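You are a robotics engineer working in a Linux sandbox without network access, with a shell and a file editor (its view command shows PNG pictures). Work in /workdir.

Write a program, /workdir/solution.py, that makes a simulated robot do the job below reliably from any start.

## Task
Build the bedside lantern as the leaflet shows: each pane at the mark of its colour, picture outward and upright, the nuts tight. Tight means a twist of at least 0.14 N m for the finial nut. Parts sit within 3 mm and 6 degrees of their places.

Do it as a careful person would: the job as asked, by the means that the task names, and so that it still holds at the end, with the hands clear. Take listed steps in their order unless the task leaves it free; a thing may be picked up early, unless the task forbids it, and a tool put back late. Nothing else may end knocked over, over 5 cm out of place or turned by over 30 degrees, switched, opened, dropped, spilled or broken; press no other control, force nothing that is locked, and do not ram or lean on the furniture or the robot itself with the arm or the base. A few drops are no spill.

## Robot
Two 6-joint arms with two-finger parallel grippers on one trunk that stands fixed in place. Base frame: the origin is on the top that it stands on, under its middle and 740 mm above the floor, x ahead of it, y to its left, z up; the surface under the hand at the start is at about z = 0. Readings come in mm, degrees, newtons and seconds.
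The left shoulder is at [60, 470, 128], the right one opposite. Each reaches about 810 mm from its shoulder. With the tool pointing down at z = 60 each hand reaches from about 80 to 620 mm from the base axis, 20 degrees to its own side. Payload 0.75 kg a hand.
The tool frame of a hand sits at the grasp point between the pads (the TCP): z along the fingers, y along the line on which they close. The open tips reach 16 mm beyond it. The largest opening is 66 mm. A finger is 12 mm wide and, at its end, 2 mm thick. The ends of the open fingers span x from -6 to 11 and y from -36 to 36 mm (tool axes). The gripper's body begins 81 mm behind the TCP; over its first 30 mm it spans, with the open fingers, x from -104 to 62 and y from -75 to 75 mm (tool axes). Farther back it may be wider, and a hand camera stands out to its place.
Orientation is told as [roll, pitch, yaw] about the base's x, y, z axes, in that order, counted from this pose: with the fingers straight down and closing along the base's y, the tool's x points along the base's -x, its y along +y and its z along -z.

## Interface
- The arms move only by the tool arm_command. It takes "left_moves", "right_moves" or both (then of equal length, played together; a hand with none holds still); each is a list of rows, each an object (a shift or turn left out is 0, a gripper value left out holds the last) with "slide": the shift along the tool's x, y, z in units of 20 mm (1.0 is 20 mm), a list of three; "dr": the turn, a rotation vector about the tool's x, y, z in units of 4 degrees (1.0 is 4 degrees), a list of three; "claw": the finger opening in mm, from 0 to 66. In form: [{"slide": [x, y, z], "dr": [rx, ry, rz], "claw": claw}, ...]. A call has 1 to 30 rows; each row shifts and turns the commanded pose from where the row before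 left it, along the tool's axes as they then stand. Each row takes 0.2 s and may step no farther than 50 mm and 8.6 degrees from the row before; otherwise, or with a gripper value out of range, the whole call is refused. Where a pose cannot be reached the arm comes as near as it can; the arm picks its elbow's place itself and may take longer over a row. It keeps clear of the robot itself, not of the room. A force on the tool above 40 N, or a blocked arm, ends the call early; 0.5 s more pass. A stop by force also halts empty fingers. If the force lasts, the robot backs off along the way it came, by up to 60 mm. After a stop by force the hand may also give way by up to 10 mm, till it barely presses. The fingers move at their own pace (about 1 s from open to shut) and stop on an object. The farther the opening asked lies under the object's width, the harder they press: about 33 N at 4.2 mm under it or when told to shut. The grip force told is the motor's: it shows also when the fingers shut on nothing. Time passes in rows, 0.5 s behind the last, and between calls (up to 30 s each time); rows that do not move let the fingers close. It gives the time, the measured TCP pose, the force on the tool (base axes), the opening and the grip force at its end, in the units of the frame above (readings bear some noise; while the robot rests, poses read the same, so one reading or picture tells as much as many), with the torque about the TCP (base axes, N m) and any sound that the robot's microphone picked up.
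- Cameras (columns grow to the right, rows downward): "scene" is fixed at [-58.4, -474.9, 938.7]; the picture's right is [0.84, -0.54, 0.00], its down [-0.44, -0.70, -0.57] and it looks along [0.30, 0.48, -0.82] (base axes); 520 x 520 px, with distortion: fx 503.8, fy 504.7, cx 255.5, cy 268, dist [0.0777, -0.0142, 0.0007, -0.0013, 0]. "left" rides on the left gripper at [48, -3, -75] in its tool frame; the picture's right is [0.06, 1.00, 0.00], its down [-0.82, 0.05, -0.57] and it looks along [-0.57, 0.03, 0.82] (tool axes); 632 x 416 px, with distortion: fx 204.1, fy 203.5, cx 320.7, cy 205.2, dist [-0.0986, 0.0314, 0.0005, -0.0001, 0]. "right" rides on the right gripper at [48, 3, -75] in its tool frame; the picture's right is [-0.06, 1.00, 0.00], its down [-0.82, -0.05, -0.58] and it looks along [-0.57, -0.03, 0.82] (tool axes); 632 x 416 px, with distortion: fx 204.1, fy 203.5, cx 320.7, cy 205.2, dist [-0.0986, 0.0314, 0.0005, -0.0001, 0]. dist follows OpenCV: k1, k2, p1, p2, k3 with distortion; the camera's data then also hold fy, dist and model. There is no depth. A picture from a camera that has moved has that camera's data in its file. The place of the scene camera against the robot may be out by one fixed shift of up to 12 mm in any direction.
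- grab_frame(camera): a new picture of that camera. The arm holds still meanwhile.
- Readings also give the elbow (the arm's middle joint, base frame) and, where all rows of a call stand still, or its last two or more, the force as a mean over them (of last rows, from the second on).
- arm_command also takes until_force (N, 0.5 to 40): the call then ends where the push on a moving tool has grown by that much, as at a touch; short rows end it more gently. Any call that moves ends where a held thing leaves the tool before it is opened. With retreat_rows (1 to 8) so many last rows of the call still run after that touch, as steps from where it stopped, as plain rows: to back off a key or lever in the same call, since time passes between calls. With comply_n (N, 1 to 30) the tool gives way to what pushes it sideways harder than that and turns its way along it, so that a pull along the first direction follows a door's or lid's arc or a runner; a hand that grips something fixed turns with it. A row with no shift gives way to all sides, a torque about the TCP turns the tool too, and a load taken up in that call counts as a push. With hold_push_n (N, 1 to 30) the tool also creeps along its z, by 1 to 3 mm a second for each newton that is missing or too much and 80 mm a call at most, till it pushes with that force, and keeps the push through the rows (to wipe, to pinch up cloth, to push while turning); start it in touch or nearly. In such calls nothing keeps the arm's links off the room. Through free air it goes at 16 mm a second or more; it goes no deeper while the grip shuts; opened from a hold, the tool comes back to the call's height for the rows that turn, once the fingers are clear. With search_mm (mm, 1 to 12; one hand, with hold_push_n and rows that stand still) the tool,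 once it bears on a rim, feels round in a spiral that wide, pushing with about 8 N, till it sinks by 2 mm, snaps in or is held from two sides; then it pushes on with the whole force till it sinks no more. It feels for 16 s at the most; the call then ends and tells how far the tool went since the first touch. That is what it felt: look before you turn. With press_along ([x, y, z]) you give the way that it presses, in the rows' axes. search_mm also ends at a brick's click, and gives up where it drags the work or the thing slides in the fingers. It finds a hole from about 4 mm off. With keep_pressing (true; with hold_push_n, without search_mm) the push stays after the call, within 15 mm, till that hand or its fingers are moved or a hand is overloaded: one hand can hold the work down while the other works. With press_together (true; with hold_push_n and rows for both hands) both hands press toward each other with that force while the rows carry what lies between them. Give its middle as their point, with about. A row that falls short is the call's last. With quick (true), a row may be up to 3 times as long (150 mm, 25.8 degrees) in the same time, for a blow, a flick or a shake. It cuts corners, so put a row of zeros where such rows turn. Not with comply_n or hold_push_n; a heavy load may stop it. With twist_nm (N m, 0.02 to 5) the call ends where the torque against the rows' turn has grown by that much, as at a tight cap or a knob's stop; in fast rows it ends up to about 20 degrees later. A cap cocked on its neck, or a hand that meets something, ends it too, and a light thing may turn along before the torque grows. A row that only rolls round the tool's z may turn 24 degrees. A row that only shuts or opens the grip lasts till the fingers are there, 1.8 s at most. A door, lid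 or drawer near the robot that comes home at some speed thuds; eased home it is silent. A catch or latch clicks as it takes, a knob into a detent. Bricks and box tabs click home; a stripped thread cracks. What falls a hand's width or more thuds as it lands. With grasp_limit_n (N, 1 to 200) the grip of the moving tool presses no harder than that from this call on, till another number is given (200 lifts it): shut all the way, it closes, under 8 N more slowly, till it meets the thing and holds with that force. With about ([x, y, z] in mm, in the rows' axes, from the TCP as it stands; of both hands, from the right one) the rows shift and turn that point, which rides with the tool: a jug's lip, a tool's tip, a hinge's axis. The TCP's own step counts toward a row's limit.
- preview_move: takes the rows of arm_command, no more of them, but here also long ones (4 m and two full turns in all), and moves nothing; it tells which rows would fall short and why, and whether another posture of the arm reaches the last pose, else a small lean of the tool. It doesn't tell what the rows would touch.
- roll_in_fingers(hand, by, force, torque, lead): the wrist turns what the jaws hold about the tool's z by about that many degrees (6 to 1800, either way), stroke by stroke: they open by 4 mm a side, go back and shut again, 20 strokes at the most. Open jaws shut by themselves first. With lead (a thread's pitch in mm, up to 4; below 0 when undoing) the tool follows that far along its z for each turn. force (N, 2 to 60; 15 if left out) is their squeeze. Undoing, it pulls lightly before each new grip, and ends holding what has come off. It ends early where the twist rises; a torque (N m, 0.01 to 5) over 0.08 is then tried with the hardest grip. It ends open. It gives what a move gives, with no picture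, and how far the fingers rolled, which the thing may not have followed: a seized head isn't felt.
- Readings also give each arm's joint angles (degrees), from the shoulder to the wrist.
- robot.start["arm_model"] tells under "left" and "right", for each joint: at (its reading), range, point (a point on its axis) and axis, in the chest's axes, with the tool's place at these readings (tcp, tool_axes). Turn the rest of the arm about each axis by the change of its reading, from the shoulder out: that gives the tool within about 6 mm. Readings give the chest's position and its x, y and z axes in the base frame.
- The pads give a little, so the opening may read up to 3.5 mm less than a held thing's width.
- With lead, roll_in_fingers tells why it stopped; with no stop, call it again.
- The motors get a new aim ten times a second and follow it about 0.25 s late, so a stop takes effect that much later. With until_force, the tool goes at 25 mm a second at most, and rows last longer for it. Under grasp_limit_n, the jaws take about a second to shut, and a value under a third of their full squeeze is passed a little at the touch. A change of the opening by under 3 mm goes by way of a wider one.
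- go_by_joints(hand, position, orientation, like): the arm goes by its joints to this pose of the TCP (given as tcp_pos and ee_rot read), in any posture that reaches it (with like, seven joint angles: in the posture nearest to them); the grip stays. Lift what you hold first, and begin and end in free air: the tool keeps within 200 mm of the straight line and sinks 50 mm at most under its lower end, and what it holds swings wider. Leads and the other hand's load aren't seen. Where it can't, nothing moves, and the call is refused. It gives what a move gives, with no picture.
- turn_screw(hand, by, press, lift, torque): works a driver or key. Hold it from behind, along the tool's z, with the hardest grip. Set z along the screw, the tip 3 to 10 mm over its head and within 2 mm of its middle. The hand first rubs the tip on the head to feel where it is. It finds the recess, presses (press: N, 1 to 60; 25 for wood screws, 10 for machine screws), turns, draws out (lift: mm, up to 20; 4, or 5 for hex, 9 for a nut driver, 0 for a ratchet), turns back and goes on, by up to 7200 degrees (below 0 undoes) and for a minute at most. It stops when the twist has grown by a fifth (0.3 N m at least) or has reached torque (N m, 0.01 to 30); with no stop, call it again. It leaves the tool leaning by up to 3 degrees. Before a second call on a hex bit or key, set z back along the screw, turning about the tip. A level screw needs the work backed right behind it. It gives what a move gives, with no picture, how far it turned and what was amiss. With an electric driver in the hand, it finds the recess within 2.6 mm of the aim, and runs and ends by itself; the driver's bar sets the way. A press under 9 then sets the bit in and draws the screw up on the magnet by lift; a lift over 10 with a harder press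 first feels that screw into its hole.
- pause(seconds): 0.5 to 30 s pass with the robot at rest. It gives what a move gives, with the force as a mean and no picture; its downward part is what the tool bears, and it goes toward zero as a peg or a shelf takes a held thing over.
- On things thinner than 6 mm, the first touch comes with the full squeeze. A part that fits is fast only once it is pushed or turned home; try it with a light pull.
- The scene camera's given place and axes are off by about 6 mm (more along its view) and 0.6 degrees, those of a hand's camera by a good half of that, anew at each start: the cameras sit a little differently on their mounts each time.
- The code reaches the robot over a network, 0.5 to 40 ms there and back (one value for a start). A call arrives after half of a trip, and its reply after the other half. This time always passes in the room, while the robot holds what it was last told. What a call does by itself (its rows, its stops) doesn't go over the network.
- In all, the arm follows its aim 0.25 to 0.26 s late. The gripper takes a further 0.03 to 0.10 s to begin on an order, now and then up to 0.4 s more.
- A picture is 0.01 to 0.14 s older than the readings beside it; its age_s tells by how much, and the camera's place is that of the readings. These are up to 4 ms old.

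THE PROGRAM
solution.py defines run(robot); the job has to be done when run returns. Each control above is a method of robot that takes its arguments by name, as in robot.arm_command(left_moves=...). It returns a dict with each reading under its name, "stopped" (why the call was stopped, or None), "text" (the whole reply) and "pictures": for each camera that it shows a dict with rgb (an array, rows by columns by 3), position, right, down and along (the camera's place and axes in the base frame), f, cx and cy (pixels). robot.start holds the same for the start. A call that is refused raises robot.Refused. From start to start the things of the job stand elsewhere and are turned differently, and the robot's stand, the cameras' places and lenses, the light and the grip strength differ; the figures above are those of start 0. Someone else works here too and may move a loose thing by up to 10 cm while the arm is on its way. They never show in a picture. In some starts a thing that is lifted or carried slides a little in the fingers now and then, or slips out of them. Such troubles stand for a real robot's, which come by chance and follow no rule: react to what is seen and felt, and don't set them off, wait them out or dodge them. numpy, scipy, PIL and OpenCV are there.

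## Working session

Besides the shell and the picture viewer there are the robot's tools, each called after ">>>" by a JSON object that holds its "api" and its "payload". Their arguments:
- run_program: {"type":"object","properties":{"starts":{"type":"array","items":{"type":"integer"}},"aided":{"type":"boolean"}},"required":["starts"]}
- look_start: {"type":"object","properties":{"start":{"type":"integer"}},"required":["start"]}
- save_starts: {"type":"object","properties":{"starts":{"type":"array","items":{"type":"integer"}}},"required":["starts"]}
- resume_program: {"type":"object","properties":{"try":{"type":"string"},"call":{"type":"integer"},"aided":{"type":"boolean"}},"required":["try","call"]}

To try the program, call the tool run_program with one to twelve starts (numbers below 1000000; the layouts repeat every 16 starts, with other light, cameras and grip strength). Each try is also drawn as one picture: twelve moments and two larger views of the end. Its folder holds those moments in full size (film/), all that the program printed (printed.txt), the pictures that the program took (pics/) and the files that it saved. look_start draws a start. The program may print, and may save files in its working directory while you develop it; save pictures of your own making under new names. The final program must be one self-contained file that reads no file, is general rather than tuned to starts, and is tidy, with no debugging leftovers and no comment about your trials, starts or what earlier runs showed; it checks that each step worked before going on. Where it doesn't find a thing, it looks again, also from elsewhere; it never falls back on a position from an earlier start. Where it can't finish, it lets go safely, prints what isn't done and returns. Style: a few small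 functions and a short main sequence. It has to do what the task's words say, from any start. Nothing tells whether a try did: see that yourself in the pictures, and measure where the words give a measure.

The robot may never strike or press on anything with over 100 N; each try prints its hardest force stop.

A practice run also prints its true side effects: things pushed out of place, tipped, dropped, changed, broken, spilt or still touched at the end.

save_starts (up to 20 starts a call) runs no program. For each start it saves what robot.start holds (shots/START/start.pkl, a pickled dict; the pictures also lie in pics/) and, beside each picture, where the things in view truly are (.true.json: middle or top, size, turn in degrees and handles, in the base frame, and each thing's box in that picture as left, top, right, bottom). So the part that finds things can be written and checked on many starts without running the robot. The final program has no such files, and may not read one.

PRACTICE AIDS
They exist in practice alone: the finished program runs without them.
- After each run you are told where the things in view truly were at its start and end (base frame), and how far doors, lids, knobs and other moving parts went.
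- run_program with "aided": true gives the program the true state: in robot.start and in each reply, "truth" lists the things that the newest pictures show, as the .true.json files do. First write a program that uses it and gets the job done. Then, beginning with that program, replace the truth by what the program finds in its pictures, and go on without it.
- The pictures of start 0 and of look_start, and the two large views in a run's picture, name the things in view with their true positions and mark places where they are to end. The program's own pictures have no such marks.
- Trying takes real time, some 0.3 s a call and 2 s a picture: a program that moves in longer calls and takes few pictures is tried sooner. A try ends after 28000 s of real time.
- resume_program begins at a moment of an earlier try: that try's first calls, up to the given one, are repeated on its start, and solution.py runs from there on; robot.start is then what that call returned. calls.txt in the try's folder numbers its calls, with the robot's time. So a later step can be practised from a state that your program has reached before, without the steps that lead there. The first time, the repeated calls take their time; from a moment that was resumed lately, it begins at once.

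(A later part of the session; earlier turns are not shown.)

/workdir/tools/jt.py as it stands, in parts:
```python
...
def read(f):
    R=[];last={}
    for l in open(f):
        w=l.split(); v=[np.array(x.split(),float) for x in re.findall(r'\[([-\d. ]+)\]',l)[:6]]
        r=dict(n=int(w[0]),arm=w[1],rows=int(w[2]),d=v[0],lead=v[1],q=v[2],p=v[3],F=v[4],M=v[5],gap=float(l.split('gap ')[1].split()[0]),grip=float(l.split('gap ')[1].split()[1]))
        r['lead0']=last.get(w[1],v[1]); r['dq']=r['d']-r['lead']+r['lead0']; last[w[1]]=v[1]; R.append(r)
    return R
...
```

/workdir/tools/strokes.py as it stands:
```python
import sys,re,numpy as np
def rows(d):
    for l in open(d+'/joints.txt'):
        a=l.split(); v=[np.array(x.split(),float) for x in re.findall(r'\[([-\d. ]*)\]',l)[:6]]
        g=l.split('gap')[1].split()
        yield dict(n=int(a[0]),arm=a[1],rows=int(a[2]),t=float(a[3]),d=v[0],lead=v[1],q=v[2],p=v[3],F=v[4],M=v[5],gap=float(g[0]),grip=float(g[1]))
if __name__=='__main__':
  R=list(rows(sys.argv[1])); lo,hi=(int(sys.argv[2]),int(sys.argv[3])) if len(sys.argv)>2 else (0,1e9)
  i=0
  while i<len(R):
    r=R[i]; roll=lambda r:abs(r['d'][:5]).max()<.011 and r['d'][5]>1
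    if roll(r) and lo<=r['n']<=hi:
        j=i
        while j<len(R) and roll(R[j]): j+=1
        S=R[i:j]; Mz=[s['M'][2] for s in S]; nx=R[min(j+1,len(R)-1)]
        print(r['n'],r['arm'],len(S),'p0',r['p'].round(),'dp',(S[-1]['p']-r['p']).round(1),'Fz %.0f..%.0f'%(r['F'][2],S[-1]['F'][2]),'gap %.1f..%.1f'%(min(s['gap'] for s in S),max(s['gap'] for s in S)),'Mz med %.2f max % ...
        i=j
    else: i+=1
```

View /tmp/a.png

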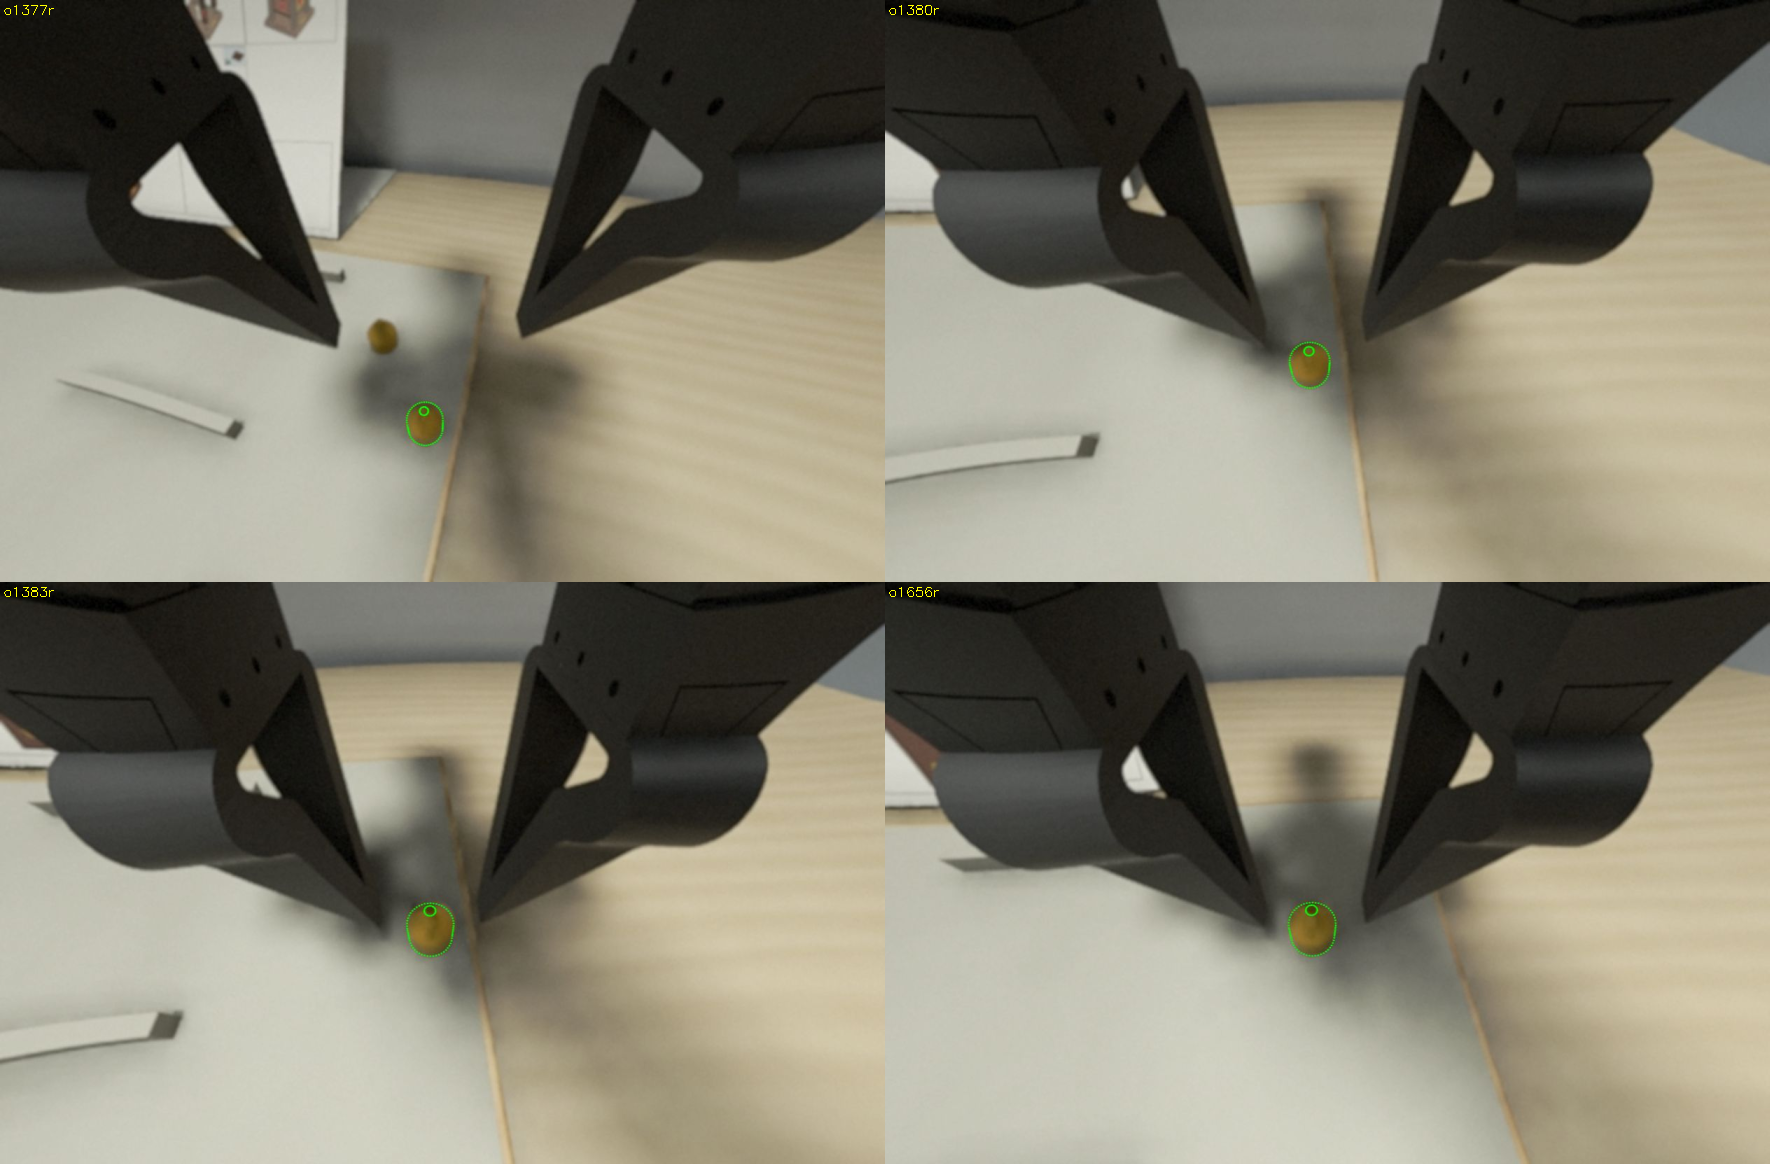

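```bash
cd /workdir; cat > /tmp/picks.py <<'EOF'
import sys,re,glob; sys.path[:0]=['/workdir/tools']
import numpy as np
from strokes import rows
for d in sorted(glob.glob('/workdir/runs/0[34][09]_start*')):
    try: L=open(d+'/log.txt').read().split('\n'); R={r['n']:r for r in rows(d)}
    except Exception as e: continue
    fr=[re.search(r'top frame\[(\S+) (\S+)',l) for l in L if 'STOCK' in l]
    if not fr: continue
    b=np.array(fr[0].groups(),float)+(-65,205); name=''
    for l in L:
        if ' PLAN ' in l: name=l.split()[2]; lean=l.split('lean')[1].split()[0]
        if 'TAKE_HOLD' in l:
            n=int(l.split()[0]); F=max(R[k]['F'][2] for k in range(n-6,n+1) if k in R); v=re.findall(r'\[([-\d. ]*)\]',l); p=np.array(v[0].split(),float); h=np.array(v[1].split(),float)
            if (name=='nut' and p[2]<60) or F>10: print(d[-11:].strip('/s'),n,name,lean,'rel',(p[:2]-b).round(),'z',p[2],'hold z',h[2],'Fz',F,l.split(' d[')[-1][:-1], '<<<' if F>10 else '')
EOF
python3 /tmp/picks.py | cut -c1-110
```

```text
039_start0 833 nut -0.0 rel [-135. -231.] z 26.8 hold z -1.5 Fz 5.0 2 1 -1 
039_start0 1062 nut -0.0 rel [  43. -336.] z 27.5 hold z -0.1 Fz 6.0 2 1 -0 
039_start0 1341 nut -0.0 rel [ 110. -369.] z 28.5 hold z -0.1 Fz 7.0 2 1 -1 
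039_start0 1409 nut -0.0 rel [-220.   37.] z 19.7 hold z -0.7 Fz 8.0 3 1 -2 
039_start0 1627 nut -0.0 rel [-105. -315.] z 28.4 hold z -0.3 Fz 7.0 2 1 -1 
039_start0 1672 nut -0.0 rel [-220.   35.] z 21.7 hold z 1.2 Fz 8.0 2 1 -2 
039_start10 1004 nut -0.0 rel [  35. -378.] z 27.5 hold z -0.8 Fz 6.0 1 -0 -1 
039_start10 1247 nut -0.0 rel [ 137. -337.] z 27.6 hold z -0.3 Fz 6.0 2 -1 -0 
039_start10 1485 nut -0.0 rel [ -11. -328.] z 28.5 hold z 1.0 Fz 8.0 2 -1 0 
039_start13 1145 nut 20.0 rel [ 250. -290.] z 17.9 hold z -0.9 Fz 4.0 9 -3 1 
039_start2 951 nut -0.0 rel [  69. -284.] z 27.8 hold z -0.9 Fz 6.0 6 4 -1 
039_start2 1177 nut -0.0 rel [  65. -337.] z 26.7 hold z -1.0 Fz 7.0 6 5 -0 
039_start3 1469 nut -0.0 rel [  67. -339.] z 26.5 hold z -1.2 Fz 5.0 3 -0 -0 
039_start3 1758 nut -0.0 rel [ -16. -373.] z 25.9 hold z 0.0 Fz 10.0 3 -1 2 
039_start3 1902 nut -0.0 rel [ 191. -275.] z 18.5 hold z -1.3 Fz 7.0 3 -1 -1 
039_start3 2235 nut -0.0 rel [ -43. -250.] z 28.1 hold z 0.9 Fz 17.0 3 -0 0 <<<
040_start1 803 nut 20.0 rel [ -40. -176.] z 26.9 hold z -0.9 Fz 6.0 -4 -4 1 
040_start1 852 nut -0.0 rel [-234. -244.] z 17.5 hold z -1.1 Fz 7.0 0 -0 -0 
040_start1 1025 nut -0.0 rel [  64. -315.] z 27.7 hold z 0.8 Fz 7.0 -6 -7 1 
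040_start1 1074 nut -0.0 rel [-231. -242.] z 17.2 hold z -1.2 Fz 3.0 -2 -2 0 
040_start1 1237 nut -0.0 rel [   9. -336.] z 28.1 hold z 0.5 Fz 3.0 -6 -4 -0 
040_start1 1294 nut -0.0 rel [-228. -242.] z 17.6 hold z -1.2 Fz 5.0 -4 -3 -0 
040_start1 1459 nut -116.0 rel [ 195. -255.] z 21.7 hold z -0.2 Fz 13.0 -5 -5 -1 <<<
040_start1 1503 nut 70.0 rel [ -74. -320.] z 28.7 hold z -0.6 Fz 6.0 -5 -3 -0 
040_start10 1218 nut -0.0 rel [  35. -381.] z 27.7 hold z -0.8 Fz 6.0 -0 0 -1 
040_start10 1381 nut -0.0 rel [ 138. -341.] z 27.5 hold z 0.6 Fz 9.0 1 4 1 
040_start10 1557 nut -0.0 rel [  -8. -335.] z 28.0 hold z 0.8 Fz 15.0 -0 3 0 <<<
040_start10 1756 nut -20.0 rel [ 152. -385.] z 33.8 hold z 0.2 Fz 5.0 0 0 -3 
040_start13 773 nut -0.0 rel [  36. -365.] z 26.9 hold z -1.0 Fz 7.0 6 -2 -0 
040_start13 1012 nut -0.0 rel [ -48. -288.] z 26.8 hold z 0.1 Fz 6.0 6 -2 1 
040_start13 1174 nut -116.0 rel [ 196. -278.] z 21.3 hold z -2.8 Fz 4.0 6 -3 -2 
040_start13 1226 nut 70.0 rel [ 19. -26.] z 30.8 hold z 0.6 Fz 13.0 6 -2 -1 <<<
040_start13 1504 nut 20.0 rel [ 250. -290.] z 18.6 hold z -0.5 Fz 4.0 6 -3 1 
040_start14 1160 nut -0.0 rel [ 118. -380.] z 30.2 hold z 2.0 Fz 14.0 -3 -7 -1 <<<
040_start14 1392 nut -0.0 rel [  33. -370.] z 31.8 hold z 3.8 Fz 34.0 -3 -3 -1 <<<
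040_start14 1663 nut -0.0 rel [  82. -324.] z 30.3 hold z 3.4 Fz 31.0 -3 -6 1 <<<
040_start15 763 nut -0.0 rel [ 157. -373.] z 28.0 hold z -0.3 Fz 3.0 -3 -6 -1 
040_start15 965 nut -0.0 rel [  43. -322.] z 27.9 hold z 1.2 Fz 12.0 -2 2 1 <<<
040_start15 1239 nut -0.0 rel [ -70. -350.] z 28.2 hold z -0.1 Fz 11.0 -2 -5 -1 <<<
040_start15 1567 nut -0.0 rel [ -32. -388.] z 27.7 hold z -1.6 Fz 8.0 -3 -4 -2 
040_start2 816 nut -0.0 rel [  65. -337.] z 26.6 hold z -1.3 Fz 6.0 5 6 -0 
040_start2 1006 nut -0.0 rel [ 123. -335.] z 27.1 hold z -0.1 Fz 7.0 5 4 0 
040_start2 1155 nut -0.0 rel [-117. -305.] z 28.0 hold z -0.2 Fz 6.0 5 4 -1 
040_start2 1411 nut -20.0 rel [ -51. -300.] z 30.5 hold z -0.1 Fz 5.0 5 5 -0 
040_start3 947 nut -0.0 rel [  66. -336.] z 27.0 hold z -0.9 Fz 10.0 6 2 -0 
040_start3 1210 nut -0.0 rel [ -44. -252.] z 28.1 hold z 0.5 Fz 11.0 6 2 -0 <<<
040_start3 1383 nut -0.0 rel [  30. -329.] z 28.6 hold z 1.1 Fz 12.0 5 2 0 <<<
040_start3 1595 nut -0.0 rel [ 190. -276.] z 18.7 hold z -1.0 Fz 4.0 5 2 -1 
040_start4 1865 nut -0.0 rel [  46. -383.] z 27.9 hold z -0.6 Fz 4.0 -7 -3 -1 
040_start4 2074 nut 70.0 rel [ 158. -421.] z 20.6 hold z -0.8 Fz 8.0 -9 -3 -1 
040_start5 840 nut -0.0 rel [ 134. -326.] z 26.6 hold z -1.0 Fz 6.0 -10 -3 -0 
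040_start5 1059 nut -0.0 rel [ -33. -263.] z 26.1 hold z -0.7 Fz 7.0 -9 -2 1 
040_start5 1250 nut -20.0 rel [ 228. -282.] z 19.8 hold z -2.4 Fz 5.0 -9 -5 -1 
040_start5 1446 nut -0.0 rel [ -53. -382.] z 28.8 hold z -0.4 Fz 4.0 -10 -2 -2 
040_start7 748 nut -0.0 rel [  69. -333.] z 28.4 hold z 0.5 Fz 14.0 -5 -2 -0 <<<
040_start7 935 nut -0.0 rel [  10. -373.] z 28.9 hold z 0.5 Fz 7.0 -5 1 -1 
040_start8 807 nut -0.0 rel [  69. -373.] z 28.9 hold z 0.2 Fz 10.0 2 7 -1 
```

```bash
cd /workdir && wc -l src/*.py && ls runs | tail -5
```

```text
  117 src/a_geometry.py
  122 src/b_shapes.py
  246 src/c_vision.py
  216 src/d_arm.py
  278 src/e_look.py
  127 src/f_plan.py
  209 src/g_handle.py
  178 src/h_steps.py
 1493 total
040_start3
040_start4
040_start5
040_start7
040_start8
```

```bash
cd /workdir && cat src/a_geometry.py src/b_shapes.py
```

```text
"""Builds the bedside lantern: candle, posts, panes, top frame, nuts and roof on the base.

The hand cameras find the parts by colour and then follow them by their edges. One Kalman filter holds
the poses of all parts and the errors of both arms, so each picture also calibrates the arm that took it.
Lengths are in mm and angles in degrees; a pose is a 4 x 4 matrix.
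"""
import contextlib
import functools
import itertools
import math
import operator

import cv2
import numpy as np
from numpy.linalg import inv, norm
from scipy.spatial import ConvexHull
from scipy.spatial.transform import Rotation

RAD = math.pi / 180
X, Y, Z = np.eye(3)
first = operator.itemgetter(0)


class Failure(Exception):
    """The job cannot be finished."""


class Mishap(Failure):
    """A step went wrong, but may be tried again."""


# ---------------------------------------------------------------- geometry

def pose(shift=(0, 0, 0), turn=(0, 0, 0)):
    result = np.eye(4)
    result[:3, :3] = cv2.Rodrigues(np.array(turn, float) * RAD)[0]
    result[:3, 3] = shift
    return result


def unpose(frame):
    """Shift and rotation vector of a pose, as six numbers."""
    return np.r_[frame[:3, 3], Rotation.from_matrix(frame[:3, :3]).as_rotvec(degrees=True)]


def nudged(frame, step):
    return frame @ pose(step[:3], step[3:])


def shifted(frame, shift):
    return pose(shift) @ frame


def between(start, end, share):
    return nudged(start, share * unpose(inv(start) @ end))


def moved(frame, points):
    return np.asarray(points, float) @ frame[:3, :3].T + frame[:3, 3]


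def unit(vectors):
    return vectors / (norm(vectors, axis=-1, keepdims=True) + 1e-12)


def heading(vector):
    return math.degrees(math.atan2(vector[1], vector[0]))


def tilt(frame):
    return math.degrees(math.acos(np.clip(frame[2, 2], -1, 1)))


def adjoint(frame):
    """Turns a small step in the frame's own axes into a twist in its parent's axes."""
    axes = frame[:3, :3]
    return np.block([[axes, np.cross(frame[:3, 3], axes.T).T * RAD], [np.zeros((3, 3)), axes]])


def spread(slack):
    return np.diag(np.square(slack))


def pointing(place, yaw, lean=0, bank=0):
    """Tool pose with the fingers down, leaning forward along the yaw and banked to the side."""
    return pose(place, yaw * Z) @ pose(turn=(180 - lean) * Y) @ pose(turn=bank * X)


# ---------------------------------------------------------------- kinematics

UPPER_ARM, FOREARM, HAND = 305.94, 300.0, 199.7
LINKS = ((0, Z), (0, Y), (UPPER_ARM, Y), (0, Z), (FOREARM, Y), (0, Z))
LOWEST = np.array([-170, -85, 16, -150, 18, -168])
HIGHEST = np.array([170, 76, 158, 150, 121, 168])


def joint_frames(root, angles):
    """The frames of the six joints, and last that of the tool."""
    frames = []
    for (length, axis), angle in zip(LINKS, angles):
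        root = root @ pose(length * Z, angle * axis)
        frames.append(root)
    return frames + [root @ pose(HAND * Z)]


def joint_angles(root, tool):
    """Inverse kinematics, elbow up. Out of reach, the elbow comes out straight."""
    tool = inv(root) @ tool
    wrist = tool[:3, 3] - HAND * tool[:3, 2]
    elbow = math.acos(np.clip((wrist @ wrist - UPPER_ARM ** 2 - FOREARM ** 2) / (2 * UPPER_ARM * FOREARM), -1, 1))
    shoulder = (math.atan2(norm(wrist[:2]), wrist[2])
                - math.atan2(FOREARM * math.sin(elbow), UPPER_ARM + FOREARM * math.cos(elbow)))
    rest = inv(pose(turn=heading(wrist) * Z) @ pose(turn=(shoulder + elbow) / RAD * Y)) @ tool
    return np.array([heading(wrist), shoulder / RAD, elbow / RAD,
                     heading(rest[:2, 2]), tilt(rest), heading(rest[2, :2] * (-1, 1))])


# ---------------------------------------------------------------- shapes

def box(low, high):
    return np.array(list(itertools.product(*zip(low, high))), float)


def circle(radius, height, corners=24, centre=(0, 0)):
    angles = (np.arange(corners) + 0.5) * 2 * math.pi / corners
    return np.c_[centre[0] + radius * np.cos(angles), centre[1] + radius * np.sin(angles), np.full(corners, height)]


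def lathe(profile, corners=24, centre=(0, 0)):
    return np.vstack([circle(radius, height, corners, centre) for radius, height in profile])


def rectangle(low, high, height):
    return box((*low, height), (*high, height))[[0, 2, 6, 4]]


def fourfold(*parts):
    return [moved(pose(turn=90 * k * Z), part) for k in range(4) for part in parts]


class Shape:
    """Convex solids and loops drawn on their top faces, with sample points along all edges."""

    def __init__(self, solids, loops=(), spacing=3.0):
        self.solids, self.planes, edges = solids, [], []
        for corners in solids:
            hull = ConvexHull(corners)
            self.planes.append(np.unique(hull.equations.round(5), axis=0))
            for i, neighbours in enumerate(hull.neighbors):
                for j in neighbours[neighbours > i]:
                    faces = hull.equations[[i, j], :3]
                    if faces[0] @ faces[1] < 0.9999:
                        edges.append((*corners[np.intersect1d(hull.simplices[i], hull.simplices[j])], *faces))
        edges += [(a, b, Z, Z) for loop in loops for a, b in zip(loop, np.roll(loop, 1, axis=0))]
        rows = []
        for a, b, one, other in edges:
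            count = math.ceil(norm(b - a) / spacing)
            rows += [(a + (b - a) * (k + 0.5) / count, (b - a) / count, one, other) for k in range(count)]
        self.samples = np.array(rows)
        bend = (self.samples[:, 2] * self.samples[:, 3]).sum(1)
        self.sharp = (bend < 0.8) | (bend > 0.9999)
        corners = np.vstack(solids)
        self.middle = (corners.min(0) + corners.max(0)) / 2
        self.radius = norm(corners - self.middle, axis=1).max()
        points = np.vstack([corners, self.samples[:, 0]])
        self.points = points[np.unique((points / 5).round(), axis=0, return_index=True)[1]]

    def edges(self, eye):
        """Points and steps along the outline and the sharp edges that face an eye."""
        front = ((eye - self.samples[:, :1]) * self.samples[:, 2:]).sum(2) > 0
        return self.samples[(front[:, 0] != front[:, 1]) | (front[:, 0] & self.sharp), :2]

    def hides(self, points, eye):
        hidden, rays = np.zeros(len(points), bool), unit(points - eye)
        if not np.any(norm(np.cross(self.middle - eye, rays), axis=1) < self.radius):
            return hidden
        for planes in self.planes:
            near = points @ planes[:, :3].T + planes[:, 3] + 0.2
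            rate = planes[:, :3] @ eye + planes[:, 3] + 0.2 - near + 1e-9
            crossing = -near / rate
            hidden |= np.where(rate < 0, crossing, 0).max(1).clip(0) < np.where(rate > 0, crossing, 1).min(1).clip(None, 1)
        return hidden

    def distances(self, points):
        return np.min([(points @ planes[:, :3].T + planes[:, 3]).max(-1) for planes in self.planes], axis=0)


def gap_between(one, here, other, there):
    """A lower bound for the distance between two placed shapes; below zero where they overlap."""
    apart = norm(moved(here, one.middle) - moved(there, other.middle)) - one.radius - other.radius
    if apart > 50:
        return apart
    relative = inv(there) @ here
    return min(other.distances(moved(relative, one.points)).min(), one.distances(moved(inv(relative), other.points)).min())


def gap_among(these, those):
    return min((gap_between(*one, *other) for one in these for other in those), default=np.inf)


BOARD_TOP, BASE_TOP, ROD_TOP, PITCH, SOCKET = 9, 22, 154, 55, 18
POST_HEIGHT, PANE_HEIGHT, FRAME_HEIGHT = 120, 115, 8
ROD = lathe([(2.1, BASE_TOP), (2.1, ROD_TOP)], 12, (PITCH, PITCH))
BASE = Shape([box((-80, -80, 0), (80, 80, BASE_TOP)), *fourfold(ROD)],
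             fourfold(rectangle((64.9, -25.4), (74.9, 25.4), BASE_TOP)), 4)
POST = Shape([box((-11, -11, 0), (11, 11, POST_HEIGHT))],
             [circle(2.8, POST_HEIGHT, 12), *fourfold(rectangle((6.7, -2), (11, 2), POST_HEIGHT))])
PANE = Shape([box((-1.5, -48, 0), (1.5, 48, PANE_HEIGHT))])
FRAME = Shape([box((-75, -75, 0), (75, 75, FRAME_HEIGHT))],
              [rectangle((-34, -34), (34, 34), FRAME_HEIGHT), *fourfold(circle(2.8, FRAME_HEIGHT, 12, (PITCH, PITCH)))])
NUT = Shape([lathe([(9.8, 0), (9.8, 12.7), (2.2, 24)])], spacing=2)
CANDLE = Shape([lathe([(19, 0), (19, 38)]), lathe([(2, 38), (4.3, 45), (0.8, 58)], 12)])
ROOF = Shape([box((-33, -33, 0), (33, 33, 6)), np.vstack([box((-40, -40, 6), (40, 40, 10)), rectangle((-4, -4), (4, 4), 28)]),
              lathe([(6, 28), (6, 43), (4.8, 44)], 12)])

FINGER = np.array([(8.8, 0.25, 16.5), (-1.15, -0.12, 15.5), (15.2, 17.5, -19), (-18.5, 4.74, -31)])


def fingers(gap):
    return [(FINGER + gap / 2 * Y) * (1, side, 1) for side in (1, -1)]


@functools.lru_cache(None)
def jaws(gap):
    finger = np.vstack([rectangle((-2, 0), (9.5, 2.5), 16.5), box((-27, 0, -68), (27, 24, -35))]) + gap / 2 * Y
    return Shape([finger, finger * (1, -1, 1)], spacing=6)


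HOUSING = Shape([box((-31, -81, -100), (31, 81, -64)), box((27, -16, -97), (67, 16, -68)),
                 box((-110, -27, -139), (-36, 27, -80)), box((-36, -36, -228), (36, 36, -97))], spacing=12)
ARM_TUBE = Shape([box((-38, -38, -30), (38, 38, FOREARM - 30))], spacing=25)
BOARD_SIZE = np.array([340, 780])
BOARD = Shape([box((*-BOARD_SIZE / 2, 0), (*BOARD_SIZE / 2, BOARD_TOP - 2))], spacing=500)
LEAFLET = Shape([np.vstack([rectangle((200, -215), (400, 215), 0), rectangle((372, -215), (378, 215), 275)])], spacing=20)
TABLE = Shape([box((-400, -900, -100), (900, 900, -2)), box((830, -900, 0), (930, 900, 900))], spacing=500)
MAST = Shape([lathe([(50, 0), (50, 40), (33, 100)], 12), np.vstack([circle(22, 100, 8), circle(35, 900, 8, (-290, 0))])], spacing=15)
ARM_FOOT = Shape([box((-105, -105, -128), (105, 105, -105)), lathe([(80, -128), (80, 30)], 8)], spacing=20)
```

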